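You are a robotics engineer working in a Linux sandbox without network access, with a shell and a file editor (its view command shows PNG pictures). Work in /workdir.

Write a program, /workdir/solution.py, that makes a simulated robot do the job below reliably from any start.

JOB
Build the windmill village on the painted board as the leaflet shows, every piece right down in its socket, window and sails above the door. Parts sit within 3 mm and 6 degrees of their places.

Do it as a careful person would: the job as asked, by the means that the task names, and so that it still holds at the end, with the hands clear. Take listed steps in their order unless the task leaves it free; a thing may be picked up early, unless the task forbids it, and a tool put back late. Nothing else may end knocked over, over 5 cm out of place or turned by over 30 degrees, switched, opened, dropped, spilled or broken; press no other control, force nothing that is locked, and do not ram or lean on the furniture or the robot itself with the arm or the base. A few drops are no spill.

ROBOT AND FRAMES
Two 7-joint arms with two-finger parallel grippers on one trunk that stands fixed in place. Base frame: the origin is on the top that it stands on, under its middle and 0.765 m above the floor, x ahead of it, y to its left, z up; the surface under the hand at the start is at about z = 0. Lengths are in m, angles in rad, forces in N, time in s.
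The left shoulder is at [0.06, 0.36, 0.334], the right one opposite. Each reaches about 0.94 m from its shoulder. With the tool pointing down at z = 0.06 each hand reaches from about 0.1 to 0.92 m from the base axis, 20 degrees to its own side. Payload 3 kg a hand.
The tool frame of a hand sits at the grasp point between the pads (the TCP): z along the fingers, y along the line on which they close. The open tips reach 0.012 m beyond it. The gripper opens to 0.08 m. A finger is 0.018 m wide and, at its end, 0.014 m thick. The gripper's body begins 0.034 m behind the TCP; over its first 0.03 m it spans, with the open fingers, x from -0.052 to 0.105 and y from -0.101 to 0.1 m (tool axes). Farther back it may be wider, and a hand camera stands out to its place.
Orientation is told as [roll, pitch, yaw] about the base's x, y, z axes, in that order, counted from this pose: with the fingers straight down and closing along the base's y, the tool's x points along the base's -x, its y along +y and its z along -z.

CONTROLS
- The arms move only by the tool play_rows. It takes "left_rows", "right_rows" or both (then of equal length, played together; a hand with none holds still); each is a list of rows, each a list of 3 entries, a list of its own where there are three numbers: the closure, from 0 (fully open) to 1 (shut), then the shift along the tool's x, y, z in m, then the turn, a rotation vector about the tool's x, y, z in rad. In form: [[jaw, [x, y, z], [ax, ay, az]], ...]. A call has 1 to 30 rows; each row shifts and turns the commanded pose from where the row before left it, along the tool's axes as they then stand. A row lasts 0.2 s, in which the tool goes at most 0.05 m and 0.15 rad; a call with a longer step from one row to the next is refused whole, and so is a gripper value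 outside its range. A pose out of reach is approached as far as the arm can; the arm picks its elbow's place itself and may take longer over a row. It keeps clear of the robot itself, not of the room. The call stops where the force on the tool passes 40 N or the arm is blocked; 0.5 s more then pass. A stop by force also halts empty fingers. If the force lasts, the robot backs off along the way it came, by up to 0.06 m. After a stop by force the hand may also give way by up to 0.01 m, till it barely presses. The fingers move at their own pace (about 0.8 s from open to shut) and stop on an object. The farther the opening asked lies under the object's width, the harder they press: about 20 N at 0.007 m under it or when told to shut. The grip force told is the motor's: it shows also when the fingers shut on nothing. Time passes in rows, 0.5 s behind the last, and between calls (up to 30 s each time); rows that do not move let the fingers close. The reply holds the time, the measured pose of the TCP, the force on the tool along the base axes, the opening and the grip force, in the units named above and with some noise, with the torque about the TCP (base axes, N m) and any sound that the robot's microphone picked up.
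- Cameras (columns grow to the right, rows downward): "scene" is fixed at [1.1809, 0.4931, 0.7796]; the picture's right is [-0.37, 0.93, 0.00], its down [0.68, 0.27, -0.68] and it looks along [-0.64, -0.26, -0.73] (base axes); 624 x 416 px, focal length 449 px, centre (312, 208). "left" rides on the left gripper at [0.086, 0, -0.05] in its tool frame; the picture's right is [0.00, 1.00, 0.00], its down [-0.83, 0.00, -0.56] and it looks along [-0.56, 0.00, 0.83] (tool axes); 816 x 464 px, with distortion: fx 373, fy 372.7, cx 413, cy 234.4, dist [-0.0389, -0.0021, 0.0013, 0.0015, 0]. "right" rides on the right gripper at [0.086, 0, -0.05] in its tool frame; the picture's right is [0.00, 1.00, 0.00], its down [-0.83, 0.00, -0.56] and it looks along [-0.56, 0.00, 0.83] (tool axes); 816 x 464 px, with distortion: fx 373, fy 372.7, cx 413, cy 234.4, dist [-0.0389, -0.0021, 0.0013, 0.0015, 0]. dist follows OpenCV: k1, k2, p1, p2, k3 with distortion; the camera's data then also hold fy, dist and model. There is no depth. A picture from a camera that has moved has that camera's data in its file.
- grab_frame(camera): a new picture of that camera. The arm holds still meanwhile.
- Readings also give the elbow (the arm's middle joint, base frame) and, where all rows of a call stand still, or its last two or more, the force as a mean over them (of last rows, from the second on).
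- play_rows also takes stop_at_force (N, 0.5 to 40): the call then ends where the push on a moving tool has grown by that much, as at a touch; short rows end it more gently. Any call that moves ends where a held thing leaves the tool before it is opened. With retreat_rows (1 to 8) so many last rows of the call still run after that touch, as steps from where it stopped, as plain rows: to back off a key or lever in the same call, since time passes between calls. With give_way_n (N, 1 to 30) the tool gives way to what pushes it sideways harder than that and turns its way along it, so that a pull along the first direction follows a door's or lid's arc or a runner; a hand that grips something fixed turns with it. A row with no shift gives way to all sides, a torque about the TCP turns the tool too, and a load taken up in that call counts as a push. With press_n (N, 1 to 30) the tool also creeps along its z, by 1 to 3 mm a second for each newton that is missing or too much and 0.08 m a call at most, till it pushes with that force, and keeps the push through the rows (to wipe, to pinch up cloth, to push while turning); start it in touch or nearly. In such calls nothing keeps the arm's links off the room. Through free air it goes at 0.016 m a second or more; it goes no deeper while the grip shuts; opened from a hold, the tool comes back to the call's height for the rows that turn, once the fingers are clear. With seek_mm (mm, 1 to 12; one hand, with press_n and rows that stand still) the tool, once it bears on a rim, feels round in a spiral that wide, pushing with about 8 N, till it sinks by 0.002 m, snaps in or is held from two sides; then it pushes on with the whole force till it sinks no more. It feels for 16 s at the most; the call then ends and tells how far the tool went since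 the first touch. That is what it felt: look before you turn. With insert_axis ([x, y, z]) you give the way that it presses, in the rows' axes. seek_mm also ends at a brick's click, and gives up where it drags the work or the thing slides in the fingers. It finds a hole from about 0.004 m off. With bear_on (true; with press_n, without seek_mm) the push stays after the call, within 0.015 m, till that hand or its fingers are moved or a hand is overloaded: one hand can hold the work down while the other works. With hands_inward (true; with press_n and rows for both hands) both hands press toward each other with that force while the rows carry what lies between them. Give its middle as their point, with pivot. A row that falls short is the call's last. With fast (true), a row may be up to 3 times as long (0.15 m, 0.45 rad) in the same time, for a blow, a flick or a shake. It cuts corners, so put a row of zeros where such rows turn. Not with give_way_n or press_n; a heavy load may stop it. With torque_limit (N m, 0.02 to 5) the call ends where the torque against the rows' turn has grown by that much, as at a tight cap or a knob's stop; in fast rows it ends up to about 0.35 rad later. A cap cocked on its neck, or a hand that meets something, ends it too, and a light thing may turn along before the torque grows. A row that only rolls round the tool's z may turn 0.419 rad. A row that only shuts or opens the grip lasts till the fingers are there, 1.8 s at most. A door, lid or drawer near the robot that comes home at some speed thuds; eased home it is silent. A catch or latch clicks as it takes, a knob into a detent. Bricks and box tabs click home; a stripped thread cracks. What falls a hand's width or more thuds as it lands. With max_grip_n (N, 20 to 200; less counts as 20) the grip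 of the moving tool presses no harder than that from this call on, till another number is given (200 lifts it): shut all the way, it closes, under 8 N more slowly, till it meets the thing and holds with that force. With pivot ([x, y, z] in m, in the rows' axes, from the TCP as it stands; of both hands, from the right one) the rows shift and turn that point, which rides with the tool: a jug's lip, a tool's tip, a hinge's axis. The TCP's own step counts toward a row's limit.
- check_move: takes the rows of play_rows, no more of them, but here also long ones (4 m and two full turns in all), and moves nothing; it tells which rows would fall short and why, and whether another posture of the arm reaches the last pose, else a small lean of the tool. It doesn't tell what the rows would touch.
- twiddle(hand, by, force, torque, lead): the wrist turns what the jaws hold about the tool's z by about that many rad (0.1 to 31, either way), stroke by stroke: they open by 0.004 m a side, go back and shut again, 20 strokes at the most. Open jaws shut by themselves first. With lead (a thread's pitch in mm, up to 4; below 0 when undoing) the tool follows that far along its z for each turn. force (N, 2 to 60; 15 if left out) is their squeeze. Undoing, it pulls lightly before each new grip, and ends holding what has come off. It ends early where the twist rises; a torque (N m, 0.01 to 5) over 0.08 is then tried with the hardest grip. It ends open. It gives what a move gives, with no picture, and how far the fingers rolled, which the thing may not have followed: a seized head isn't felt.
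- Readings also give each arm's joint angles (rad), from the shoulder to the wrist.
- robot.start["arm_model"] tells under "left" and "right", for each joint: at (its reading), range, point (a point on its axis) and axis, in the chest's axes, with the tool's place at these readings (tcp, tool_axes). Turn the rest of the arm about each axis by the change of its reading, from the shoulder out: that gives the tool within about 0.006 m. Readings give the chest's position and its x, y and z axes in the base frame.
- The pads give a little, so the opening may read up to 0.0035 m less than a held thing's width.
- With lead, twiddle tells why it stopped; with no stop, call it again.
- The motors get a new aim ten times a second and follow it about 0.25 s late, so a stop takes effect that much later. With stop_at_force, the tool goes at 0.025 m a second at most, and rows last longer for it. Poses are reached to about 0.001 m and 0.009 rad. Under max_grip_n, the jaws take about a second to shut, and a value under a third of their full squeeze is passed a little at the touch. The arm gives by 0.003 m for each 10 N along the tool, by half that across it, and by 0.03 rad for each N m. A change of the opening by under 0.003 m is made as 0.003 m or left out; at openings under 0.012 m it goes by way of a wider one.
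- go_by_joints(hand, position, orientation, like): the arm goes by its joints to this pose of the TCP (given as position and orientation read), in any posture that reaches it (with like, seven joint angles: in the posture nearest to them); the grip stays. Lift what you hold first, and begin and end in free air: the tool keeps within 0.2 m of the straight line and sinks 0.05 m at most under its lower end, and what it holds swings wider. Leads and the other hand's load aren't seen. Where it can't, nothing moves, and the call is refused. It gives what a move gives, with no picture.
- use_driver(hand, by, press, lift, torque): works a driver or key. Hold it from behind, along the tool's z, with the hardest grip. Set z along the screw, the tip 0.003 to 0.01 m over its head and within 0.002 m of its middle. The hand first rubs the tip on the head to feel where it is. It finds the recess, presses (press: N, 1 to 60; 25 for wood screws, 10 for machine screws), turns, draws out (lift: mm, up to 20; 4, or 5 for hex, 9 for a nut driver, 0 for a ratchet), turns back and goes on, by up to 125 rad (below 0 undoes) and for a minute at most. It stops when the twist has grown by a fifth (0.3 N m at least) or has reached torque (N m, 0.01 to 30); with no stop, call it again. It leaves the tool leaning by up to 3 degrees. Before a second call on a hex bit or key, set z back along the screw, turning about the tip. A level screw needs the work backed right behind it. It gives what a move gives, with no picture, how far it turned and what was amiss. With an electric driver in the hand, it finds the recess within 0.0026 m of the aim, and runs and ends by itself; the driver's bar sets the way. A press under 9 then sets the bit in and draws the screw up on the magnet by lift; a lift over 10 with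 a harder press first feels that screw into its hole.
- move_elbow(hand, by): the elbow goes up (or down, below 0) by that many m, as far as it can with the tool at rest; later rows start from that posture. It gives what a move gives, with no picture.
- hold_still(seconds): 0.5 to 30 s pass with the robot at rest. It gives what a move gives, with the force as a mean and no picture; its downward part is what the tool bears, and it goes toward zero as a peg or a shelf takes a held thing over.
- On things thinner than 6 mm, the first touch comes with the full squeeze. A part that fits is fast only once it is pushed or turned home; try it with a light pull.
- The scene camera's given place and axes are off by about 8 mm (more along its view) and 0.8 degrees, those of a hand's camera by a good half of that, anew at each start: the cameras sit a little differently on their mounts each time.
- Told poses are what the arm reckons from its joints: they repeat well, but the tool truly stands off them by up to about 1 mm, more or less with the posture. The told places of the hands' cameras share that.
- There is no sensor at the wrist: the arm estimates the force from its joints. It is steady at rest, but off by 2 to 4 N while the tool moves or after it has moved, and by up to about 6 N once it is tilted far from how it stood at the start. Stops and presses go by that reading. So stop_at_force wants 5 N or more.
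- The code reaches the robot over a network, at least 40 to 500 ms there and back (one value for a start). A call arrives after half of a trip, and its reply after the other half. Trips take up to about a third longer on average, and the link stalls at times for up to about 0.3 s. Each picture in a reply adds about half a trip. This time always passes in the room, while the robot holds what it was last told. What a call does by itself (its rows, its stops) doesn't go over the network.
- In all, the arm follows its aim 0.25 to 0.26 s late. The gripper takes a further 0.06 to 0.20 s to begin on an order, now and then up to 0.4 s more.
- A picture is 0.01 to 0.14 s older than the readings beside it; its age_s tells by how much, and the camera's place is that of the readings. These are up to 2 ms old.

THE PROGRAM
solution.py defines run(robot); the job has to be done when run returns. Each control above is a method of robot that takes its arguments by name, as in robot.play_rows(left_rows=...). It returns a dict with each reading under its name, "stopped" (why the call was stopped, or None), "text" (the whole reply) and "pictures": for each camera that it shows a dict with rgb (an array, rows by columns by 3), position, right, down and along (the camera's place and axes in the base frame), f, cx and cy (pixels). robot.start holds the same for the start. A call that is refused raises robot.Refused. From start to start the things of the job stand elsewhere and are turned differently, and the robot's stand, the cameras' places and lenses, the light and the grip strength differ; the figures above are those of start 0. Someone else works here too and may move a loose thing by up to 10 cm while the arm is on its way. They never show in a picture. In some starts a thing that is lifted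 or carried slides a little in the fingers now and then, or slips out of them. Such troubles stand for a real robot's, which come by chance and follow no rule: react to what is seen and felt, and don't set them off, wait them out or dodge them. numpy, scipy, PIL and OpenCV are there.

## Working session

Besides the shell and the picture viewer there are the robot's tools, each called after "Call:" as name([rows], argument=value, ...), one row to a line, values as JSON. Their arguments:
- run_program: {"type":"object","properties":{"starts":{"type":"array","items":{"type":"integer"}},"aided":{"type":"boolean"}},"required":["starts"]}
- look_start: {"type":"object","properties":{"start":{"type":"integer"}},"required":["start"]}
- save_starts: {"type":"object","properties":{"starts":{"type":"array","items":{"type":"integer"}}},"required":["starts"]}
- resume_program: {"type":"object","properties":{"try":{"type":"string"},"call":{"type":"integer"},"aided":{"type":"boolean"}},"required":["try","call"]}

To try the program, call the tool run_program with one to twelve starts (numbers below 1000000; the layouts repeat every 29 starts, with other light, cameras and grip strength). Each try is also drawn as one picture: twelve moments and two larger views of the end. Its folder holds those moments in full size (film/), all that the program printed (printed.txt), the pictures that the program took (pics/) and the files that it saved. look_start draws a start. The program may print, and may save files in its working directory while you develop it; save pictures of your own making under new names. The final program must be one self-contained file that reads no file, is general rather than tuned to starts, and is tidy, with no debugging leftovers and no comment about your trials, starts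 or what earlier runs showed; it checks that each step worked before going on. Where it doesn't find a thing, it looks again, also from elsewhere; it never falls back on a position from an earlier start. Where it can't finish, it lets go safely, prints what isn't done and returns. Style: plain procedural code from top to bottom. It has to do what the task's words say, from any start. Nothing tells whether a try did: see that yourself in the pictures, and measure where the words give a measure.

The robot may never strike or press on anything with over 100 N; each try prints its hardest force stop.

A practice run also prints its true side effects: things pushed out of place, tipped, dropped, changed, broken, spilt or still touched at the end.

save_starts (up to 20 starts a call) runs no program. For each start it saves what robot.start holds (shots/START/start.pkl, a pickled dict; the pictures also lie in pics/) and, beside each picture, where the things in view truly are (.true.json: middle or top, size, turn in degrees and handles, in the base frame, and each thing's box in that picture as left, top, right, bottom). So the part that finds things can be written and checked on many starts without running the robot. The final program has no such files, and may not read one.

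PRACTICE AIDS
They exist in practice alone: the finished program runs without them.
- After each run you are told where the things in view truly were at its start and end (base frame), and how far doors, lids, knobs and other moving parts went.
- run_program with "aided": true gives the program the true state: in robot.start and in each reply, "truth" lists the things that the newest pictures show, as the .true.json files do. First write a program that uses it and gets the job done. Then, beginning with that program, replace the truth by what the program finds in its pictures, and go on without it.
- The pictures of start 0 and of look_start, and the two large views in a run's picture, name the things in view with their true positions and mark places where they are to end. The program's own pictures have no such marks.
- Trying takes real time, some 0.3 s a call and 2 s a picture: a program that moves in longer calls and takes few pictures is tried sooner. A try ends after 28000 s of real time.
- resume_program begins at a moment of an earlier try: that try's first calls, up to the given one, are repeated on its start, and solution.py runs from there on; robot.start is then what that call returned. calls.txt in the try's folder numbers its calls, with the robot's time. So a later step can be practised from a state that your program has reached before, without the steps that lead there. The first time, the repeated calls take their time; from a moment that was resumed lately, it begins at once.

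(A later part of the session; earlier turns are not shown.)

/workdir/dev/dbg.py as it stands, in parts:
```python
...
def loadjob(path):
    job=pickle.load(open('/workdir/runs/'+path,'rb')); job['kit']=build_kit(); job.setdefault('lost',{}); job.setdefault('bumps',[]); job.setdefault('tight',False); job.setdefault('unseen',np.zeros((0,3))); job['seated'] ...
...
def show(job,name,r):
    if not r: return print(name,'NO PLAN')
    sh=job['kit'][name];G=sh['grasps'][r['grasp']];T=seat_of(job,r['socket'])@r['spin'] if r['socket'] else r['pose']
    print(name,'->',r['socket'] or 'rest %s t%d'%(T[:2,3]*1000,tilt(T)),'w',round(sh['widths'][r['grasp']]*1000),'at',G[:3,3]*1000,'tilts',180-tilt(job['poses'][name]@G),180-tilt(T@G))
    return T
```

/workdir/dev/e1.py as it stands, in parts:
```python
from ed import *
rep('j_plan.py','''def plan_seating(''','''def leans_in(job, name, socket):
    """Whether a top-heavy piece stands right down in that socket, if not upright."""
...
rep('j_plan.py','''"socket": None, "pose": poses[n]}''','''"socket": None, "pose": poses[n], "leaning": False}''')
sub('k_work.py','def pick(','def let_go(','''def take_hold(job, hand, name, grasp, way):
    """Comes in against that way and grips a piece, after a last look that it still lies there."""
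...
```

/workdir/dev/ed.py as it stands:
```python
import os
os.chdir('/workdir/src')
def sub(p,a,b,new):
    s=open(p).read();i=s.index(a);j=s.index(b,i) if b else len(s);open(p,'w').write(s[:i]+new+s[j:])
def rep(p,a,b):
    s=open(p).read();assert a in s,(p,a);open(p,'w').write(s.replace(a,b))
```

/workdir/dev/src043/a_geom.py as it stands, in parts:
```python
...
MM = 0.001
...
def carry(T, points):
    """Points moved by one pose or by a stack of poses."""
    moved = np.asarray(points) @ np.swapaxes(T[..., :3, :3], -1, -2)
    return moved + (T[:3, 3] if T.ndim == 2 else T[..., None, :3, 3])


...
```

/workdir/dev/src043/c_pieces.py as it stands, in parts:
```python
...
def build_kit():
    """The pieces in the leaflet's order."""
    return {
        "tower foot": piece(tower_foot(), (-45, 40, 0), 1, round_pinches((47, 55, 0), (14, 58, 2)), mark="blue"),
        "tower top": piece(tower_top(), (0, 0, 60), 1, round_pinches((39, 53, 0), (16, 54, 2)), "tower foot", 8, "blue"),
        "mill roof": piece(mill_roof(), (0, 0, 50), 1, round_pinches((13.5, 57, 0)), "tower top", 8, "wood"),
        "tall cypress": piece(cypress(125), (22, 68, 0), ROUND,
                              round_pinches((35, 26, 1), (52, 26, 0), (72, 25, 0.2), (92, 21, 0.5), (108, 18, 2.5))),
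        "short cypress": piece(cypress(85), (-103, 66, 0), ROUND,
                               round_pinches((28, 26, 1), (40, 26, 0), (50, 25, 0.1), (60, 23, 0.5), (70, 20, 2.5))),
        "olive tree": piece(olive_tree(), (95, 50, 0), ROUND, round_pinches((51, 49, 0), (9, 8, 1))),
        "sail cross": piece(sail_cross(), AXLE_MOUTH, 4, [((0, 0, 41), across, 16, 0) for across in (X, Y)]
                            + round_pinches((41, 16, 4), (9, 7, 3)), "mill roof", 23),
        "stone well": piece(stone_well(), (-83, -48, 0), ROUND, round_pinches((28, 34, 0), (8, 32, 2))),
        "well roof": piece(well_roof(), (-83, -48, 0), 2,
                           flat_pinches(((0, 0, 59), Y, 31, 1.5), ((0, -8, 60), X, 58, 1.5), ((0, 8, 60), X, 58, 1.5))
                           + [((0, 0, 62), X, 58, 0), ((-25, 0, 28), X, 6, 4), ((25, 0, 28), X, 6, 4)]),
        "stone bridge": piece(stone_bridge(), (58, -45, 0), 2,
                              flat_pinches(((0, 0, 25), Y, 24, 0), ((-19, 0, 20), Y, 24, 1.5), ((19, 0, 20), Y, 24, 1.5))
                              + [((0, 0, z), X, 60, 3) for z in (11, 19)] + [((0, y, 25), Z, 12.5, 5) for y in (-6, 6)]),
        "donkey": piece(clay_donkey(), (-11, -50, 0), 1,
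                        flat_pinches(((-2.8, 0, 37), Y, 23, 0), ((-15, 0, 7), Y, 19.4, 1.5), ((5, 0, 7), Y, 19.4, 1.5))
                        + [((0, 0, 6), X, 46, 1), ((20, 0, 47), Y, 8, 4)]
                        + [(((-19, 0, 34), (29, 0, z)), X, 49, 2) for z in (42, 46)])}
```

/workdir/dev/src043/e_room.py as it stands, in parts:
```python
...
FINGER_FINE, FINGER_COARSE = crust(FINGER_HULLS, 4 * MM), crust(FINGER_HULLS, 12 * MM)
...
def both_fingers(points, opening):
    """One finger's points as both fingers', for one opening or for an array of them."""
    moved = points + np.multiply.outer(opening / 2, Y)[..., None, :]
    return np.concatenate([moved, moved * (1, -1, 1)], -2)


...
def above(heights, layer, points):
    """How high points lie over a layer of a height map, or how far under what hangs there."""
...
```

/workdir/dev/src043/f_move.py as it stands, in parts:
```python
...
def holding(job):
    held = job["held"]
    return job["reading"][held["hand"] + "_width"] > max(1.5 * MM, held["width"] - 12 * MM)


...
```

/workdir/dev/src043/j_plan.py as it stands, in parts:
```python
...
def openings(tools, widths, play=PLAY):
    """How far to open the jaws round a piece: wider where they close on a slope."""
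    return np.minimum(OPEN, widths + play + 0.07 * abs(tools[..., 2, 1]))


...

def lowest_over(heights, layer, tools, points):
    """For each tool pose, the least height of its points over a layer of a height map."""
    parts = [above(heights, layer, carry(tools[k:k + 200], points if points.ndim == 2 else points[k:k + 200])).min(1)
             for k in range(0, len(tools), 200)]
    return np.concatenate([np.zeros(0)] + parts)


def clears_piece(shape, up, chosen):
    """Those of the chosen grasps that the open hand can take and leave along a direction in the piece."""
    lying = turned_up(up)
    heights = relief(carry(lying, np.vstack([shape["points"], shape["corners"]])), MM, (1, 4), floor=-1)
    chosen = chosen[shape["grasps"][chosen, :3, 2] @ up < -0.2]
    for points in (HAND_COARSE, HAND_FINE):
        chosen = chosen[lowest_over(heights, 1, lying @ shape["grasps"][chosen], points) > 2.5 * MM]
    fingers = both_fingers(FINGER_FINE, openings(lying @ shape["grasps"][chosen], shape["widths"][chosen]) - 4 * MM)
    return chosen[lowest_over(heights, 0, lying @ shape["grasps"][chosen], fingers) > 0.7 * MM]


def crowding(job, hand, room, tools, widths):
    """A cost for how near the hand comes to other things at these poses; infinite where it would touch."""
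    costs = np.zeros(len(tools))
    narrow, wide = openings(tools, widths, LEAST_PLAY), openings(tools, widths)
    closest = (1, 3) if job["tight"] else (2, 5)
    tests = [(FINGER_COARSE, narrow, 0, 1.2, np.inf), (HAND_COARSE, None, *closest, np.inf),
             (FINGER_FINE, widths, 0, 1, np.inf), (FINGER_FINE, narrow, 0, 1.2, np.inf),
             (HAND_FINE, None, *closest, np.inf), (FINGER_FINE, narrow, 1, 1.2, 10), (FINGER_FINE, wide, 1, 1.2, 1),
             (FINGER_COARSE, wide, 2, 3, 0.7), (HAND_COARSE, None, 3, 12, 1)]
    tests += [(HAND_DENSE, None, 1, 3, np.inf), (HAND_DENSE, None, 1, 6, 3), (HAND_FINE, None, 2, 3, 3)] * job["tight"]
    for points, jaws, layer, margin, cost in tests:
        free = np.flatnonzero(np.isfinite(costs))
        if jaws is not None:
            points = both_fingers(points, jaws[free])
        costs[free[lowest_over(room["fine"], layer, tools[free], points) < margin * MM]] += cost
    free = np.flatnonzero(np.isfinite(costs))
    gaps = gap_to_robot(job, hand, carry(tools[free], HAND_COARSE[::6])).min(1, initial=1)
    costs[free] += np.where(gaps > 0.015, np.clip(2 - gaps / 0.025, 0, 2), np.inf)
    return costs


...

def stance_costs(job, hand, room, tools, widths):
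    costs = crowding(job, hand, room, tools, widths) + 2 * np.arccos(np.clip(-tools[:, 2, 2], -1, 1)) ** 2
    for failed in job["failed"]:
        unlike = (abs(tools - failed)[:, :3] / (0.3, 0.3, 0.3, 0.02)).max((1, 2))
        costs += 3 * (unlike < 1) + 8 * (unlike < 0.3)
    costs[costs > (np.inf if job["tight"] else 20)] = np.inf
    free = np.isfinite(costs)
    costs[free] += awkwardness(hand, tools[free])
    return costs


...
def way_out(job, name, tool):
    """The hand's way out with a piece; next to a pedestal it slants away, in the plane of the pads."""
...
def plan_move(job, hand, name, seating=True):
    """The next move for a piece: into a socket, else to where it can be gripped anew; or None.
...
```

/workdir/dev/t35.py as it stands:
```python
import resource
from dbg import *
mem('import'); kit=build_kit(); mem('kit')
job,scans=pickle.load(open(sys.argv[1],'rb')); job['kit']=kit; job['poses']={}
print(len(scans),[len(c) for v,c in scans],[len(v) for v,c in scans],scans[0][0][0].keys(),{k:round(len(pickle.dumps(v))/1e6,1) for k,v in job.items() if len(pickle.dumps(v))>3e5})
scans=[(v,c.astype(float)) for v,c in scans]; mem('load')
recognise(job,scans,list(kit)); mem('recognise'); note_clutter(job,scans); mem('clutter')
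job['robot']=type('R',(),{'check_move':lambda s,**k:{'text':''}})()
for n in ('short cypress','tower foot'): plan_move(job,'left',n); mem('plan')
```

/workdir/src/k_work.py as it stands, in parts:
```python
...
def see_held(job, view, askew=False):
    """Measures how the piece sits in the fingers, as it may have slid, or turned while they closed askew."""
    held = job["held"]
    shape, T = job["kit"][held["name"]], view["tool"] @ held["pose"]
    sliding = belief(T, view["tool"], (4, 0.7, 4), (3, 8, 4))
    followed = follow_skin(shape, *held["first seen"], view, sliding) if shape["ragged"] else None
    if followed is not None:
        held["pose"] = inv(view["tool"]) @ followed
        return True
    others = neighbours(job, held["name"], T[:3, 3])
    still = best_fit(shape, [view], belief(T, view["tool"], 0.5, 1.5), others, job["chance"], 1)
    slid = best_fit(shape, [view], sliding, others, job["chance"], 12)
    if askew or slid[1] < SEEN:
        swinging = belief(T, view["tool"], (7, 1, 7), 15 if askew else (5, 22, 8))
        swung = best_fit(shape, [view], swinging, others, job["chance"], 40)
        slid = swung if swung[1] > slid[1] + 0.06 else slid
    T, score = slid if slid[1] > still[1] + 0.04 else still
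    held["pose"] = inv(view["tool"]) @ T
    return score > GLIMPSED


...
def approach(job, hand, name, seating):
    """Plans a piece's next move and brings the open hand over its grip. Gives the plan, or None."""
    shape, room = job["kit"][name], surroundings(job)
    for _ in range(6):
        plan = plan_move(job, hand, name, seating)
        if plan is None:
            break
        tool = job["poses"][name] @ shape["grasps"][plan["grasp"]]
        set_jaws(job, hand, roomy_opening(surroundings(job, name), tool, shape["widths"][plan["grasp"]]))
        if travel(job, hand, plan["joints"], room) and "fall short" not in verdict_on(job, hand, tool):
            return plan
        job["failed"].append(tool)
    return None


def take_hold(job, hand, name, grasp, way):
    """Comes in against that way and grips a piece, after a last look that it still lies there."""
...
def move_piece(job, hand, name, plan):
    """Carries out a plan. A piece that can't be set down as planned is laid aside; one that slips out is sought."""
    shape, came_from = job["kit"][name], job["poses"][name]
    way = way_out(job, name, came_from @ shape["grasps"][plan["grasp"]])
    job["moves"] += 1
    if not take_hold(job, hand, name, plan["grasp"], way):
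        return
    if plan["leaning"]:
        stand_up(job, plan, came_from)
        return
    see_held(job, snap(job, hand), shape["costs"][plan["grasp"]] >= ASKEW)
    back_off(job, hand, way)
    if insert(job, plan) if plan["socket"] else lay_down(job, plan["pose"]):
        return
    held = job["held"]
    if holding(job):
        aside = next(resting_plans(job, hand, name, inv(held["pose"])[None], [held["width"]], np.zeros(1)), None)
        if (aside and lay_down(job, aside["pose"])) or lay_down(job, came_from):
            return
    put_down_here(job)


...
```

```bash
cd /workdir/dev && python3 - <<'E'
from ed import *
rep('j_plan.py','''def lowest_over(heights, layer, tools, points):
    """For each tool pose, the least height of its points over a layer of a height map."""
    parts = [above(heights, layer, carry(tools[k:k + 200], points if points.ndim == 2 else points[k:k + 200])).min(1)
             for k in range(0, len(tools), 200)]
    return np.concatenate([np.zeros(0)] + parts)
''','''def lowest_over(heights, layer, tools, points, jaws=None):
    """For each tool pose, the least height over a map's layer of its points, or of a finger's at these openings."""
    lowest = np.zeros(len(tools))
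    for first in range(0, len(tools), 200):
        some = slice(first, first + 200)
        local = points if jaws is None else both_fingers(points, jaws[some])
        lowest[some] = above(heights, layer, carry(tools[some], local)).min(1)
    return lowest
''')
rep('j_plan.py','''    fingers = both_fingers(FINGER_FINE, openings(lying @ shape["grasps"][chosen], shape["widths"][chosen]) - 4 * MM)
    return chosen[lowest_over(heights, 0, lying @ shape["grasps"][chosen], fingers) > 0.7 * MM]
''','''    tools = lying @ shape["grasps"][chosen]
    jaws = openings(tools, shape["widths"][chosen]) - 4 * MM
    return chosen[lowest_over(heights, 0, tools, FINGER_FINE, jaws) > 0.7 * MM]
''')
rep('j_plan.py','''        if jaws is not None:
            points = both_fingers(points, jaws[free])
        costs[free[lowest_over(room["fine"], layer, tools[free], points) < margin * MM]] += cost
''','''        lowest = lowest_over(room["fine"], layer, tools[free], points, None if jaws is None else jaws[free])
        costs[free[lowest < margin * MM]] += cost
''')
rep('c_pieces.py','(50, 25, 0.1), (60, 23, 0.5), (70, 20, 2.5)','(50, 25, 0.1), (60, 23, 1.5), (70, 20, 4)')
rep('k_work.py','''    way = way_out(job, name, came_from @ shape["grasps"][plan["grasp"]])
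''','''    tool = came_from @ shape["grasps"][plan["grasp"]]
    way = way_out(job, name, tool)
''')
rep('k_work.py','''        return
    held = job["held"]
    if holding(job):
        aside''','''        return
    job["failed"].append(tool)
    held = job["held"]
    if holding(job):
        aside''')
E
cat >> t35.py <<'E'
E
cat > t36.py <<'E'
import resource,tracemalloc
from dbg import *
import dbg
job=loadjob(sys.argv[1])
tracemalloc.start()
def w(n):
    f=getattr(dbg,n)
    def g(*a,**k):
        tracemalloc.reset_peak();r=f(*a,**k);P[n]=max(P.get(n,0),tracemalloc.get_traced_memory()[1]//10**6);return r
    setattr(dbg,n,g)
P={}
for n in 'clears_piece crowding awkwardness ways_to_lay free_spots best_posture surroundings'.split(): w(n)
for n in ('short cypress','tower foot','olive tree','tall cypress','stone bridge'):
    t=time.time();show(job,n,plan_move(job,'left',n));print(P,round(time.time()-t));P.clear()
E
ls ../runs/045_start145/job*; python3 t36.py 045_start145/$(ls ../runs/045_start145 | grep job3 | head -1)
```

```text
../runs/045_start145/job342.pkl
../runs/045_start145/job388.pkl
../runs/045_start145/job429.pkl
../runs/045_start145/job500.pkl
../runs/045_start145/job558.pkl
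../runs/045_start145/job617.pkl
../runs/045_start145/job671.pkl
../runs/045_start145/job714.pkl
../runs/045_start145/job78.pkl
../runs/045_start145/job791.pkl
../runs/045_start145/job862.pkl
short cypress -> short cypress w 23 at [ 7.59 -2.03 63.25] tilts 27 68
{'clears_piece': 32, 'surroundings': 61, 'crowding': 34, 'awkwardness': 26, 'best_posture': 42} 1
tower foot -> tower foot w 55 at [ 0.  0. 47.] tilts 0 0
{'clears_piece': 56, 'surroundings': 61, 'crowding': 128, 'awkwardness': 69, 'best_posture': 46} 1
olive tree -> olive tree w 49 at [ 0.  0. 51.] tilts 7 7
{'clears_piece': 41, 'surroundings': 61, 'crowding': 90, 'awkwardness': 63, 'best_posture': 52} 1
tall cypress -> tall cypress w 21 at [-0.75 -0.2  94.9 ] tilts 15 15
{'clears_piece': 56, 'surroundings': 61, 'crowding': 374, 'awkwardness': 284, 'best_posture': 70} 4
stone bridge -> stone bridge w 24 at [ 0.  0. 25.] tilts 2 7
{'clears_piece': 41, 'surroundings': 61, 'crowding': 133, 'awkwardness': 58, 'best_posture': 52} 1
```

```bash
cd /workdir/dev && python3 - <<'E'
from ed import *
rep('j_plan.py','''def stance_costs(job, hand, room, tools, widths):
''','''def stance_costs(job, hand, room, tools, widths):
    """How crowded, tilted and strained the hand is at each pose, and how like one that has failed."""
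    if len(tools) > 600:
        halves = zip(np.array_split(tools, 2), np.array_split(widths, 2))
        return np.concatenate([stance_costs(job, hand, room, *half) for half in halves])
''')
E
python3 t36.py 045_start145/job342.pkl; python3 t35.py ../runs/045_start145/scan2*.pkl | tail -2; cd ..; dev/L 045_start137 735 800 100;  dev/L 045_start137 978 1060 100; echo; dev/L 045_start145 780 792 100; dev/L 045_start145 971 990 100
```

```text
short cypress -> short cypress w 23 at [ 7.59 -2.03 63.25] tilts 27 68
{'clears_piece': 32, 'surroundings': 61, 'crowding': 34, 'awkwardness': 26, 'best_posture': 42} 1
tower foot -> tower foot w 55 at [ 0.  0. 47.] tilts 0 0
{'clears_piece': 56, 'surroundings': 61, 'crowding': 56, 'awkwardness': 36, 'best_posture': 46} 1
olive tree -> olive tree w 49 at [ 0.  0. 51.] tilts 7 7
{'clears_piece': 41, 'surroundings': 61, 'crowding': 58, 'awkwardness': 44, 'best_posture': 52} 1
tall cypress -> tall cypress w 21 at [-0.75 -0.2  94.9 ] tilts 15 15
{'clears_piece': 56, 'surroundings': 61, 'crowding': 74, 'awkwardness': 59, 'best_posture': 70} 4
stone bridge -> stone bridge w 24 at [ 0.  0. 25.] tilts 2 7
{'clears_piece': 41, 'surroundings': 61, 'crowding': 44, 'awkwardness': 29, 'best_posture': 52} 1
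plan peak 336 now 267
plan peak 336 now 267
 c738 look l well roof True 0.78 2 mid [768.8 435.4 22.6] tilt 77
 c738 plan l well roof w 58 at [ 0. 5.5 64.3] tilts 12 67
 c766 touch [0.4 0.2 1.4]
 c780 release at 0.5 -0.5 2.7 0.6 -0.3 -180.0
 c790 look l well roof True 0.76 2 mid [631.7 231.3 46.2] tilt 0 err 0.4 -0.0 0.4
 c790 == stone bridge
 c798 look l stone bridge True 0.83 2 mid [202.9 399.1 24.8] tilt 0
 c798 plan l rest [508.9 393.4] t0 w 24 at [-4.2 -0. 29.2] tilts 45 45
 c978 look l stone well True 0.76 2 mid [632.3 231.6 26.3] tilt 0 err 0.6 -0.4 0.2
 c978 == well roof
 c987 look l well roof True 0.50 2 mid [631.6 230.2 46.5] tilt 0 err 0.6 0.4 9.0
 c995 look l well roof True 0.47 2 mid [632.1 230. 46.8] tilt 1 err 0.5 0.4 8.3
 c995 plan l well roof STANDUP w 58 at [ 0. 0. 62.] tilts 29 37
 c1013 release at 0.3 -0.3 -0.5 -0.0 0.0 -180.0
 c1022 look l well roof True 0.80 2 mid [631.6 236.2 46.2] tilt 10 err 1.3 0.4 10.1
 c1022 plan l well roof STANDUP w 58 at [-0. 1.1 64.8] tilts 33 22
 c1041 release at -0.0 0.2 0.2 0.2 0.3 179.9
 c1051 look l well roof True 0.80 2 mid [632.1 231.7 46.2] tilt 1 err 0.1 -0.2 1.0
 c1051 == stone bridge
 c1060 look l stone bridge True 0.75 2 mid [490.7 228.4 26.6] tilt 1 err 0.5 0.6 0.8
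 c1060 == donkey

 c782 release at -0.2 0.3 1.5 0.0 0.1 -0.1
 c791 look l well roof True 0.85 2 mid [632.2 231.2 46.9] tilt 0 err 0.5 0.3 0.3
 c791 == stone bridge
 c971 look l stone well True 0.88 2 mid [632.4 231.1 26.4] tilt 0 err 0.7 -0.3 0.1
 c971 == well roof
 c978 look l well roof True 0.57 2 mid [631.6 231.4 47.4] tilt 0 err 0.9 0.7 9.4
 c984 look l well roof True 0.58 2 mid [631. 230.5 46.9] tilt 1 err 0.8 0.6 9.1
 c984 plan l well roof STANDUP w 58 at [ 0. -1.5 64.6] tilts 21 30
```

```bash
cd /workdir && ./build.sh && python3 - <<'E'
import ast,re,collections
s=open('solution.py').read();t=ast.parse(s)
names=collections.Counter(re.findall(r'[A-Za-z_]\w*',s))
defs=[]
for n in t.body:
    if isinstance(n,ast.FunctionDef): defs.append(n.name)
    elif isinstance(n,ast.Assign): defs+=[x.id for g in n.targets for x in ast.walk(g) if isinstance(x,ast.Name)]
    elif isinstance(n,(ast.Import,ast.ImportFrom)): defs+=[a.asname or a.name for a in n.names]
print('unused',[d for d in defs if names[d]<2]); print('dups',[d for d,c in collections.Counter(defs).items() if c>1])
for n in ast.walk(t):
    if isinstance(n,ast.FunctionDef):
        used={x.id for x in ast.walk(n) if isinstance(x,ast.Name) and isinstance(x.ctx,ast.Load)}
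        st={x.id for x in ast.walk(n) if isinstance(x,ast.Name) and isinstance(x.ctx,ast.Store)}|{a.arg for a in n.args.args}
        if st-used-{'_'}: print(n.name,'unused',st-used-{'_'})
        if st&set(defs): print(n.name,'shadows',st&set(defs))
L=s.split('\n');print(len(L),[(i+1,len(l)) for i,l in enumerate(L) if len(l)>120].__len__(),max(map(len,L)))
print('nodoc',[n.name for n in t.body if isinstance(n,ast.FunctionDef) and not ast.get_docstring(n)])
E
cat src/a_geom.py src/b_kin.py
```

```text
unused ['run']
dups []
slab shadows {'outline'}
2426 39 132
nodoc ['pose', 'shift', 'turn', 'turn_of', 'unit', 'sphere', 'at_most', 'tool_at', 'arm_balls', 'box', 'ring', 'egg', 'arched', 'tower_foot', 'tower_top', 'mill_roof', 'cypress', 'olive_tree', 'sail_cross', 'stone_well', 'well_roof', 'stone_bridge', 'clay_donkey', 'joined', 'comes_to_rest', 'rays', 'within', 'in_sight', 'loose_belief', 'joints_of', 'carried_points', 'in_free_air', 'tool_pose', 'rows_between', 'set_jaws', 'holding', 'travel', 'view_of', 'bearings', 'camera_poses', 'polygon', 'oblong', 'plane_to_image', 'chart_to_plane', 'board_chart', 'make_ready', 'finger_mask', 'reach_to', 'nearer_hand', 'cells_of', 'same_pose', 'on_board', 'on_piece', 'on_pieces', 'survey_round', 'middle_of', 'pick_posture', 'spins_of', 'builder', 'builder_reaches', 'follow_board', 'back_off', 'advance', 'begin', 'run']
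"""Builds the windmill village: finds the pieces with the hand cameras and sets them in the leaflet's order."""
import itertools
from contextlib import suppress

import cv2
import numpy as np
from scipy.ndimage import label
from scipy.optimize import least_squares
from scipy.spatial import ConvexHull, cKDTree
from scipy.spatial.transform import Rotation

MM = 0.001
DEG = np.pi / 180
HANDS = ("left", "right")
X, Y, Z = np.eye(3)
inv = np.linalg.inv
norm = np.linalg.norm


# ---------------------------------------------------------------- poses (4 x 4 matrices)

def pose(axes=np.eye(3), place=(0, 0, 0)):
    T = np.eye(4)
    T[:3, :3] = axes
    T[:3, 3] = place
    return T


def shift(by):
    return pose(place=by)


def turn(vector):
    return pose(cv2.Rodrigues(np.array(vector, float))[0])


def motion(six):
    """The pose made of a shift and a rotation vector."""
    return shift(six[:3]) @ turn(six[3:6])


def turn_of(T):
    return Rotation.from_matrix(T[:3, :3]).as_rotvec()


def carry(T, points):
    """Points moved by one pose or by a stack of poses."""
    moved = np.asarray(points) @ np.swapaxes(T[..., :3, :3], -1, -2)
    return moved + (T[:3, 3] if T.ndim == 2 else T[..., None, :3, 3])


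def unit(v):
    return v / (norm(v, axis=-1, keepdims=True) + 1e-12)


def turns(axis, angles):
    """Rotation matrices about the coordinate axis with that number."""
    i, j = (axis + 1) % 3, (axis + 2) % 3
    R = np.zeros(np.shape(angles) + (3, 3))
    R[..., axis, axis] = 1
    R[..., i, i] = R[..., j, j] = np.cos(angles)
    R[..., j, i] = np.sin(angles)
    R[..., i, j] = -R[..., j, i]
    return R


def turned_up(up):
    """The least turn that makes a direction point up."""
    return turn(unit(np.cross(up + 1e-7 * X, Z)) * np.arccos(np.clip(up[2], -1, 1)))


def sphere(count):
    z, around = np.linspace(-1, 1, 2 * count + 1)[1::2], np.arange(count) * np.pi * (3 - np.sqrt(5))
    return np.c_[np.sqrt(1 - z * z) * np.cos(around), np.sqrt(1 - z * z) * np.sin(around), z]


def thin_out(points, cell):
    """Indices that keep one point in each cube of that size."""
    keys = np.floor(points / cell + 0.37).astype(np.int64) @ np.array([1 << 40, 1 << 20, 1])
    return np.unique(keys, return_index=True)[1]


def at_most(indices, count):
    return indices[np.linspace(0, len(indices) - 1, min(count, len(indices))).astype(int)]


# ---------------------------------------------------------------- the arms' kinematics and bulk

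FINGERS_DOWN = np.diag([-1.0, 1.0, -1.0])
SHOULDER = {"left": np.array([0.06, 0.36, 0.334]), "right": np.array([0.06, -0.36, 0.334])}
JOINT_SIGN = {"left": np.array([-1, 1, -1, 1, -1, 1, -1]), "right": np.ones(7)}
JOINT_LOW = np.array([-2.862, -1.727, -2.862, 0.105, -2.862, -0.575, -3.647])
JOINT_HIGH = np.array([2.862, 1.727, 2.862, 3.036, 2.862, 3.124, 2.076])
UPPER_ARM = np.array([0.0825, 0, 0.316])
FOREARM = np.array([-0.0825, 0, 0.384])
WRIST = np.array([-0.088, 0, 0.207])
FOLDED = np.array([0, -0.85, 0, 2.4, 0, 1.6, 0])
RAISED = np.array([0, 0.1, 0, 1.75, 0, 0.3, 0])
OPEN = 0.08

# Balls that cover the right arm (the left one is its mirror image):
# the joint they ride behind, their place in its frame, their radius.
ARM_BALLS = np.array([
    (1, 0, 0.065, 0, 0.068), (1, 0, -0.065, 0, 0.068), (0, 0, -0.04, -0.07, 0.065),
    (1, 0, 0.035, 0.08, 0.065), (1, 0, 0, 0.16, 0.062), (2, 0.02, 0.02, 0.25, 0.065),
    (3, 0, 0.055, 0, 0.068), (3, 0, -0.055, 0, 0.068), (3, -0.075, -0.01, 0.07, 0.068),
    (3, -0.0825, 0, 0.14, 0.06), (4, 0, 0.04, -0.17, 0.055), (4, 0, 0.08, -0.09, 0.05),
    (4, 0, 0.08, 0, 0.062), (5, 0, 0, 0, 0.06), (5, -0.088, 0, -0.04, 0.055),
    (5, -0.088, 0, 0.015, 0.05), (5, -0.088, 0, 0.06, 0.048)])


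def link_frames(hand, joints):
    """The frames behind the seven joints, the last one at the TCP, for one posture or a stack."""
    q = np.asarray(joints) * JOINT_SIGN[hand]
    frames = np.zeros(q.shape + (4, 4))
    R, p = np.eye(3), SHOULDER[hand]
    for k, axis in enumerate((2, 1, 2, 1, 2, 1, 2)):
        p = p + R @ {3: UPPER_ARM, 4: FOREARM, 6: WRIST}.get(k, np.zeros(3))
        R = R @ turns(axis, q[..., k])
        frames[..., k, :3, :3], frames[..., k, :3, 3], frames[..., k, 3, 3] = R, p, 1
    return frames


def tool_at(hand, joints):
    return link_frames(hand, joints)[..., 6, :, :]


def arm_balls(hand, frames):
    riding = frames[..., ARM_BALLS[:, 0].astype(int), :, :]
    places = ARM_BALLS[:, 1:4] * (1, JOINT_SIGN[hand][0], 1)
    return np.einsum("...kij,kj->...ki", riding[..., :3, :3], places) + riding[..., :3, 3]


def postures(hand, tools, samples=100):
    """All postures for a stack of tool poses, the last joint sampled: (index of the pose, joints)."""
    rolls = np.linspace(JOINT_LOW[6] + 0.1, JOINT_HIGH[6] - 0.1, samples) * JOINT_SIGN[hand][6]
    index, q7, branch = (g.ravel() for g in np.meshgrid(np.arange(len(tools)), rolls, (1, -1), indexing="ij"))
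    R = tools[index, :3, :3] @ turns(2, -q7)
    wrist = tools[index, :3, 3] - SHOULDER[hand] - R @ WRIST
    a, b = norm(UPPER_ARM), norm(FOREARM)
    bend = ((wrist ** 2).sum(1) - a * a - b * b) / (2 * a * b)
    q4 = np.arcsin(UPPER_ARM[0] / a) - np.arcsin(FOREARM[0] / b) + np.arccos(np.clip(bend, -1, 1))
    in_forearm = turns(1, -q4) @ UPPER_ARM + FOREARM
    in_wrist = np.einsum("nij,ni->nj", R, wrist)
    ratio = in_forearm[:, 2] / np.hypot(in_wrist[:, 0], in_wrist[:, 2])
    ok = (abs(bend) < 0.985) & (abs(ratio) < 1)
    index, q7, branch, R, q4, in_forearm, in_wrist, ratio = (
        v[ok] for v in (index, q7, branch, R, q4, in_forearm, in_wrist, ratio))
    q6 = branch * np.arccos(ratio) - np.arctan2(in_wrist[:, 0], in_wrist[:, 2])
    between = np.einsum("nij,nj->ni", turns(1, q6), in_wrist)
    q5 = np.arctan2(0, in_forearm[:, 0]) - np.arctan2(between[:, 1], between[:, 0])
    R = R @ turns(1, -q6) @ turns(2, -q5) @ turns(1, -q4)
    q1, q3 = np.arctan2(R[:, 1, 2], R[:, 0, 2]), np.arctan2(R[:, 2, 1], -R[:, 2, 0])
    q2 = np.arccos(np.clip(R[:, 2, 2], -1, 1))
    q = np.vstack([np.c_[q1, q2, q3, q4, q5, q6, q7], np.c_[q1 + np.pi, -q2, q3 + np.pi, q4, q5, q6, q7]])
    q[:, :6] = (q[:, :6] + np.pi) % (2 * np.pi) - np.pi
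    q *= JOINT_SIGN[hand]
    ok = ((q > JOINT_LOW + 0.04) & (q < JOINT_HIGH - 0.04)).all(1)
    return np.tile(index, 2)[ok], q[ok]


def strain(joints):
    """How awkward postures are: near a joint's end, stretched out, or with the elbow swung aside."""
    room = np.minimum(joints - JOINT_LOW, JOINT_HIGH - joints)
    return (2 * (np.clip(1 - room / 0.35, 0, 1) ** 2).sum(-1) + 4 * np.clip(1.1 - joints[..., 3], 0, 1) ** 2
            + 0.25 * joints[..., 2] ** 2 + 0.1 * joints[..., 4] ** 2 + 0.1 * joints[..., 0] ** 2
            + (np.sin(joints[..., 1]) * np.sin(joints[..., 2])) ** 2 + 3 * np.clip(0.3 - joints[..., 5], 0, 1))
```

```bash
cd /workdir && cat src/g_board.py
```

```text
# ---------------------------------------------------------------- the board (mm; origin amid its top, the door toward -y)

BOARD_HALF = np.array([125, 95])
BOARD_HEIGHT = 18.7 * MM
BOARD_POINTS = box(np.arange(-125, 126, 2.5), np.arange(-95, 96, 2.5), (0,)) * MM
BOARD_BULK = joined([solid(box((-125, 125), (-95, 95), (-18, -0.5)))])
PIXEL = 0.5 * MM


def polygon(x, y, apothem, sides):
    return lathe([(apothem / np.cos(np.pi / sides), 0)], sides, np.arange(sides) + 0.5)[:, :2] + (x, y)


def oblong(x, y, half_x, half_y):
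    return np.array([(-1, -1), (1, -1), (1, 1), (-1, 1)]) * (half_x, half_y) + (x, y)


SOCKETS = [polygon(-45, 40, 29.6, 16), oblong(-45, 10, 9.6, 9.6), polygon(-83, -48, 16.6, 12),
           polygon(-103, 66, 4.3, 8), polygon(22, 68, 4.3, 8), polygon(95, 50, 4.3, 8),
           oblong(-108, -48, 3.5, 3.5), oblong(-58, -48, 3.5, 3.5), oblong(34, -45, 6.6, 12.6), oblong(82, -45, 6.6, 12.6),
           np.array([(-23.6, -10.6), (12.2, -10.6), (23.6, -4.4), (23.6, 4.4), (12.2, 10.6), (-23.6, 10.6)]) + (-11, -50)]


def board_mask(outlines, pixel):
    """Outlines on the board, filled in on a picture of it from above."""
    size = np.rint(2 * BOARD_HALF * MM / pixel).astype(int)
    canvas = np.zeros(size[::-1] * 5, np.uint8)
    for corners in outlines:
        fine = (corners * (1, -1) + BOARD_HALF) * MM / pixel * 5 - 0.5
        cv2.fillPoly(canvas, [np.rint(fine * 16).astype(np.int32)], 1, shift=4)
    return cv2.resize(canvas.astype(np.float32), tuple(size), interpolation=cv2.INTER_AREA)


def plane_to_image(view, plane):
    return view["lens"] @ (inv(view["pose"]) @ plane)[:3, [0, 1, 3]]


def chart_to_plane(half, pixel):
    return np.array([[pixel, 0, pixel / 2 - half[0]], [0, -pixel, half[1] - pixel / 2], [0, 0, 1]])


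def from_above(view, plane, half, pixel):
    """The view redrawn as a plan of a plane."""
    size = tuple(np.rint(2 * np.asarray(half) / pixel).astype(int))
    return cv2.warpPerspective(view["image"], plane_to_image(view, plane) @ chart_to_plane(half, pixel), size,
                               flags=cv2.WARP_INVERSE_MAP | cv2.INTER_LINEAR)


def spot_board(view, around, radius):
    """Searches a view for the board's sockets, river and lavender: (pose, score)."""
    pixel = 2.5 * MM
    sketch = np.float32([165, 180, 100])
    for outlines, colour in ((SOCKETS, (60, 45, 40)), ([oblong(54, 0, 8, 95)], (120, 185, 225)),
                             ([oblong(98, y, 23, 4) for y in (6, -6, -18, -70, -82)], (145, 120, 220))):
        share = board_mask(outlines, pixel)[..., None]
        sketch = sketch * (1 - share) + np.float32(colour) * share
    weights = np.float32([2, 2, 1])
    sketch = cv2.GaussianBlur(tint(sketch) * weights, (0, 0), 1)
    best = (None, -1)
    for yaw in range(0, 360, 4):
        plane = shift((*around[:2], BOARD_HEIGHT)) @ turn(Z * yaw * DEG)
        chart = cv2.GaussianBlur(tint(from_above(view, plane, (radius, radius), pixel)) * weights, (0, 0), 1)
        chart += np.indices(chart.shape).sum(0) % 2 * np.float32(0.05)
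        _, score, _, corner = cv2.minMaxLoc(cv2.matchTemplate(chart, sketch, cv2.TM_CCOEFF_NORMED))
        if score > best[1]:
            middle = (np.array(corner) * pixel + BOARD_HALF * MM - radius) * (1, -1)
            best = (plane @ shift((*middle, 0)), score)
    return best


def board_chart(view, board, margin=0):
    chart = from_above(view, board, BOARD_HALF * MM + margin * PIXEL, PIXEL)
    return cv2.cvtColor(chart, cv2.COLOR_RGB2GRAY).astype(np.float32)


def match_paint(paint, view, board, reach):
    """Finds patches of the board's paint in a view: (their places on the board, their pixels)."""
    chart = board_chart(view, board, reach)
    pairs = []
    for y, x in itertools.product(range(0, paint.shape[0] - 24, 19), range(0, paint.shape[1] - 24, 19)):
        patch = paint[y:y + 25, x:x + 25]
        found = find_patch(chart, patch, (x + reach, y + reach), reach) if patch.std() > 5 else None
        if found is not None:
            pairs.append([(x + 12, y + 12, 1), (x + 12 + found[0], y + 12 + found[1], 1)])
    pairs = np.reshape(pairs, (-1, 2, 3)) @ chart_to_plane(BOARD_HALF * MM, PIXEL).T * (1, 1, 0)
    return pairs[:, 0], project(view, carry(board, pairs[:, 1]))[0]


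def board_seen(job, view, reach=14):
    """The board's pose as one view shows it, or None if it is not about where it was."""
    prior = belief(job["board"], job["board"], (15, 15, 1), (0.15, 0.15, 8))
    return fit_points(view, prior, *match_paint(job["paint"], view, job["board"], reach))


def solve_mount(views, board):
    """How the camera sits off its told place, from views of the board: (that offset, each view's pose, the board)."""
    paint = board_chart(views[0], board)
    matches = [match_paint(paint, view, board, 44) for view in views[1:]]
    firsts = [project(views[0], carry(board, places))[0] for places, _ in matches]

    def cameras(x):
        return [dict(view, pose=view["pose"] @ motion(x[:6] * MM) @ motion(own * MM))
                for view, own in zip(views, np.pad(x[7:], (0, 7 + 6 * len(views) - len(x))).reshape(-1, 6))]

    def misses(x):
        first, *rest = cameras(x)
        eye = first["pose"][:3, 3]
        ways = [rays(first, pixels) for pixels in firsts]
        return np.vstack([project(view, eye + way / way[:, 2:] * (board[2, 3] + x[6] * MM - eye[2]))[0] - match[1]
                          for view, way, match in zip(rest, ways, matches)])

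    if sum(len(places) > 40 for places, _ in matches) < 3:
        return None
    x = np.zeros(7)
    for scale in (8, 1):
        x = least_squares(lambda x: np.r_[misses(x).ravel(), 0.05 * x], x, loss="cauchy", f_scale=scale).x
    x = np.r_[x, np.zeros(6 * len(views))]
    stiffness = np.r_[[0.1] * 6, 2, [3.3, 3.3, 3.3, 0.7, 0.7, 0.7] * len(views)]
    for limit in (2.5, 0.7):
        good = norm(misses(x), axis=1) < limit
        x = least_squares(lambda x: np.r_[misses(x)[good].ravel() / 0.3, stiffness * x], x).x
    return (motion(x[:6] * MM), cameras(x), shift(Z * x[6] * MM) @ board) if good.sum() > 150 else None


def learn_board(job, views, board):
    """Sets the board's pose from its sockets' outlines and keeps a plan of its paint."""
    mask = board_mask(SOCKETS, PIXEL)
    to_plane = chart_to_plane(BOARD_HALF * MM, PIXEL)
    for blur in (8, 2, 1):
        chart = np.median([c / np.median(c) for c in (board_chart(view, board) + 1 for view in views)], axis=0)
        dark = np.clip((0.75 - chart) / 0.3, 0, 1) * board_mask([oblong(-6, 5, 113, 82)], PIXEL)
        warp = cv2.findTransformECC(cv2.GaussianBlur(mask, (0, 0), blur), cv2.GaussianBlur(dark, (0, 0), blur),
                                    np.eye(2, 3, dtype=np.float32), cv2.MOTION_EUCLIDEAN, (3, 60, 1e-6))[1]
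        flat = to_plane @ np.vstack([warp, Z]) @ inv(to_plane)
        board = board @ shift((*flat[:2, 2], 0)) @ turn(Z * np.arctan2(flat[1, 0], flat[0, 0]))
    job["board"] = board
    job["paint"] = 170 * np.median([c / np.median(c) for c in (board_chart(view, board) + 1 for view in views)], axis=0)


def calibrate(job, hand):
    """Looks at the board from several sides to learn how the hand's camera sits and how it tints colours."""
    room = surroundings(job)
    views = []
    for x, y, distance in ((0, 0, 0.25), (-0.07, -0.03, 0.2), (0.07, -0.03, 0.2), (0, 0, 0.34), (0, -0.07, 0.22),
                           (-0.07, 0.04, 0.26), (0.07, 0.04, 0.26), (0, 0, 0.18)):
        target = carry(job["board"], (x, y, 0))
        cameras = camera_poses(target, bearings((55, 72, 90)), distance + np.array([0, 0.035, 0.07, 0.14]))
        far = 20 * (norm(cameras[:, :3, 3] - target, axis=1) - distance)
        costs = far + 8 * (1 + cameras[:, 2, 2])
        if views:
            traces = np.einsum("nij,kij->nk", cameras[:, :3, :3], np.array([view["pose"][:3, :3] for view in views]))
            costs = far - 4 * np.minimum(1.2, np.arccos(np.clip((traces.max(1) - 1) / 2, -1, 1)))
        if bring_camera(job, hand, cameras, costs, room):
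            views.append(snap(job, hand))
    if len(views) < 5:
        return False
    board, score = spot_board(views[0], job["board"][:3, 3], 0.27)
    solved = solve_mount(views, board) if score > 0.3 else None
    if solved is None:
        return False
    job["mount"][hand], views, board = solved
    if "paint" not in job:
        learn_board(job, views, spot_board(views[0], board[:3, 3], 0.18)[0] @ shift(Z * (board[2, 3] - BOARD_HEIGHT)))
    lawn = np.median([from_above(view, board, BOARD_HALF * MM, 2 * MM) for view in views], axis=(0, 1, 2))
    job["gain"][hand] = np.float32((178, 190, 118) / lawn)
    return True


def make_ready(job, hand):
    take_turn(job, hand)
    return hand in job["mount"] or calibrate(job, hand) or calibrate(job, hand)
```

```bash
cd /workdir && awk 'length>120{print FILENAME":"FNR": "$0}' src/*.py | sed 's/^src\///'; grep -n "#" src/*.py | grep -v "# ------" | cut -c1-160; grep -n -A4 "^def slab\|^def box\|^def ring\|^def egg\|^def arched\|^def joined\|^def rays\|^def within\|^def in_sight\|^def loose_belief" src/*.py | cut -d- -f3- | cut -c1-140
```

```text
c_models.py:102:     solids = [solid([(x, y, z) for x in (-29, 29) for y, z in ((-15, 55), (15, 55), (15, 60.6), (0, 68.4), (-15, 60.6))], "wood"),
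c_models.py:118:         solids.append(solid(slab([(x, z) for x in ends for z in (0 if pier else under[x], deck[x])], (-12, 12)), "sand"))
c_models.py:127:               solid(egg((13.4, 0, 41.5), (8.5, 4, 4.5), -50), "grey"), solid(egg((21, 0, 45.3), (7.2, 3.8, 4), 25), "grey"),
c_models.py:168:     shape["points"], shape["normals"], shape["colours"] = np.hsplit(np.random.default_rng(0).permutation(np.vstack(skin)), 3)
c_pieces.py:23:     """The ways to pinch with these points on the pads: the tool's poses in the piece, open and shut, widths and costs."""
c_pieces.py:28:     return at @ turn(twist) @ stack[on_pads], at @ stack[on_pads], np.full(on_pads.sum(), width * MM), cost + extras[on_pads]
c_pieces.py:93:         "tower top": piece(tower_top(), (0, 0, 60), 1, round_pinches((39, 53, 0), (16, 54, 2)), "tower foot", 8, "blue"),
c_pieces.py:107:                               flat_pinches(((0, 0, 25), Y, 24, 0), ((-19, 0, 20), Y, 24, 1.5), ((19, 0, 20), Y, 24, 1.5))
c_pieces.py:108:                               + [((0, 0, z), X, 60, 3) for z in (11, 19)] + [((0, y, 25), Z, 12.5, 5) for y in (-6, 6)]),
d_fit.py:118:     stiffness = 1 / np.r_[prior["spread"], 1.5 if shape["ragged"] else 0.3, np.full(2 * count, 0.7 if count > 1 else 0.01)] ** 2
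d_fit.py:133:                 now = ((pixels + slack[1 + 2 * k:3 + 2 * k] - mark["pixels"]) * across).sum(1) + slack[0] * mark["border"]
e_room.py:22: POST_BALLS = np.array([(0, 0, 0.03, 0.06), (-0.02, 0, 0.1, 0.09)] + [(0, 0, z, 0.045) for z in np.arange(0.2, 0.9, 0.06)])
e_room.py:35:     heights = np.full((*(((both.max(0) - corner) / cell).astype(int) + max(spreads) + 3), 3), (floor, -9, -9), np.float32)
e_room.py:37:         np.maximum.at(heights[..., k], tuple(((some[:, :2] - corner) / cell).astype(int).T), some[:, 2].astype(np.float32))
e_room.py:54:     points += [carry(T, job["kit"][name]["points"]) for name, T in {**job["lost"], **job["poses"]}.items() if name != without]
f_move.py:133:     lens = np.array([[picture["f"], 0, picture["cx"]], [0, picture.get("fy", picture["f"]), picture["cy"]], [0, 0, 1.0]])
g_board.py:1: # ---------------------------------------------------------------- the board (mm; origin amid its top, the door toward -y)
g_board.py:20:            oblong(-108, -48, 3.5, 3.5), oblong(-58, -48, 3.5, 3.5), oblong(34, -45, 6.6, 12.6), oblong(82, -45, 6.6, 12.6),
g_board.py:21:            np.array([(-23.6, -10.6), (12.2, -10.6), (23.6, -4.4), (23.6, 4.4), (12.2, 10.6), (-23.6, 10.6)]) + (-11, -50)]
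h_stereo.py:15:     details = [np.dstack([log - cv2.GaussianBlur(log, (0, 0), 2), mask]) * mask[..., None] for log, mask in zip(logs, free)]
i_find.py:86:                 nudges[1:, :3, :3] = Rotation.from_rotvec(chance.normal(0, spread * 3 * MM / shape["radius"], (79, 3))).as_matrix()
i_find.py:132:     return T[:3, 2] @ other[:3, 2] > 0.9 and shape["tree"].query(carry(inv(T) @ other, shape["points"][:60]))[0].max() < 6 * MM
i_find.py:161:     """Yields (score, name, pose) for the likeliest poses of a piece, marked down where a close look has not found it."""
i_find.py:170:     for score, T in sorted(candidates(shape, cloud, plan, job["chance"]), key=lambda entry: -entry[0] - credit(entry[1])):
i_find.py:184:         guesses = [guess for name in names if name not in job["poses"] for guess in guesses_at(job, name, scans, cloud, plan)]
i_find.py:205:     heights = cv2.morphologyEx(cv2.medianBlur(tops["layers"][0][..., 0].copy(), 5), cv2.MORPH_OPEN, np.ones((3, 3), np.uint8))
j_plan.py:143:     costs[chosen] = stance_costs(job, hand, surroundings(job, name), T @ shape["grasps"][chosen], shape["widths"][chosen])
j_plan.py:161:     return job["kit"][name]["tippy"] and norm(off[:2, 3]) < 3 * MM and abs(off[2, 3]) < 2 * MM and job["poses"][name][2, 2] > 0.97
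j_plan.py:174:     _, first, same = np.unique((spun + 1e-7).round(4).reshape(-1, 16) + 0, axis=0, return_index=True, return_inverse=True)
j_plan.py:212:     things = (room["fine"]["corner"] + np.argwhere(tops > height) * room["fine"]["cell"] for height in (6 * MM, 0.02, 0.06))
j_plan.py:227:     return list(itertools.islice((spot for spot in kept if hand == builder(job) or builder_reaches(job, spot, room)), 8))
j_plan.py:305:             for plan in itertools.islice(resting_plans(trial, hand, name, shape["grips"], shape["widths"], at_pick), 40):
k_work.py:60:         costs += 4 * np.maximum(0, ways @ unit(middle - view["pose"][:3, 3]) - (0.0 if name in job["unmarked"] else 0.45))
k_work.py:109:     return shift(carry(T, crown)) @ inv(turned_up(seat[:3, :3] @ unit(top))) @ turned_up(T[:3, 2]) @ pose(T[:3, :3]) @ shift(-crown)
k_work.py:209:     T, score = best_fit(shape, [snap(job, hand)], loose_belief(shape, job["poses"][name], 0.7, 0.3), others, job["chance"], 3)
k_work.py:330:             job["poses"][shape["on"]] = roof_at(shape["depth"] + 2 * MM, belief(roof, roof, (0.7, 0.7, 0.1), (0.1, 0.1, 3)))
k_work.py:410:     """Moves a piece towards its seat, or first lays aside the uppermost one that it carries; False if there is no way."""
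k_work.py:429:         hands = sorted(HANDS, key=lambda hand: reach_to(hand, job["board"][:3, 3]) + 5 * max(stretch, reach_to(hand, place)))
k_work.py:463:            "poses": {}, "lost": {}, "seated": set(), "moves": 0, "bumps": [], "failed": [], "unmarked": set(), "tight": False,
src/b_kin.py:15:# Balls that cover the right arm (the left one is its mirror image):
src/b_kin.py:16:# the joint they ride behind, their place in its frame, their radius.
src/e_room.py:21:HEADROOM = 0.79  # a lamp hangs over the table
src/k_work.py:3:GLIMPSED, SEEN, SURE = 0.52, 0.62, 0.74  # scores of a fit
src/c_models.py:23:def box(xs, ys, zs):
    return np.array(list(itertools.product(xs, ys, zs)), float)


def lathe(profile, sides=24, span=None):

src/c_models.py:33:def ring(profile, colour):
    return [solid(lathe(profile, 24, (k, k + 1)), colour) for k in range(24)]


src/c_models.py:37:def egg(middle, radii, pitch=0):
    ball = lathe([(np.sin(a), np.cos(a)) for a in np.linspace(0.2, np.pi - 0.2, 6)], 10)
    return (ball * radii * 1.03) @ turns(1, pitch * DEG).T + middle


src/c_models.py:42:def slab(outline, ys):
    """Points of an (x, z) outline drawn out along y."""
    return [(x, y, z) for x, z in outline for y in ys]


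src/c_models.py:47:def arched(half, foot, top, ys):
    arc = [(half * np.cos(a), top - half + half * np.sin(a)) for a in np.linspace(0, np.pi, 7)]
    return slab(arc + [(-half, foot), (half, foot)], ys)



src/c_models.py:142:def joined(solids):
    return {"planes": np.vstack([s["planes"] for s in solids]),
            "first": np.cumsum([0] + [len(s["planes"]) for s in solids[:-1]]),
            "corners": np.vstack([s["corners"] for s in solids])}


src/d_fit.py:10:def rays(view, pixels):
    flat = (pixels - view["lens"][:2, 2]) / view["lens"].diagonal()[:2]
    return np.concatenate([flat, np.ones(flat.shape[:-1] + (1,))], -1) @ view["pose"][:3, :3].T


src/d_fit.py:15:def within(view, pixels, border):
    return ((pixels > border) & (pixels < np.array(view["image"].shape[1::-1]) - 1 - border)).all(-1)


def sample(image, pixels):

src/d_fit.py:54:def in_sight(view, points, blockers):
    seen = within(view, project(view, points)[0], 4)
    for shape, T in blockers + view["fingers"]:
        seen[seen] = ~hidden_by(shape, T, view["pose"][:3, 3], points[seen])
    return seen

src/d_fit.py:102:def loose_belief(shape, T, shifts=5, angles=10):
    return belief(T, shift(carry(T, shape["middle"])), shifts, angles)


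def departure(prior, T):
```

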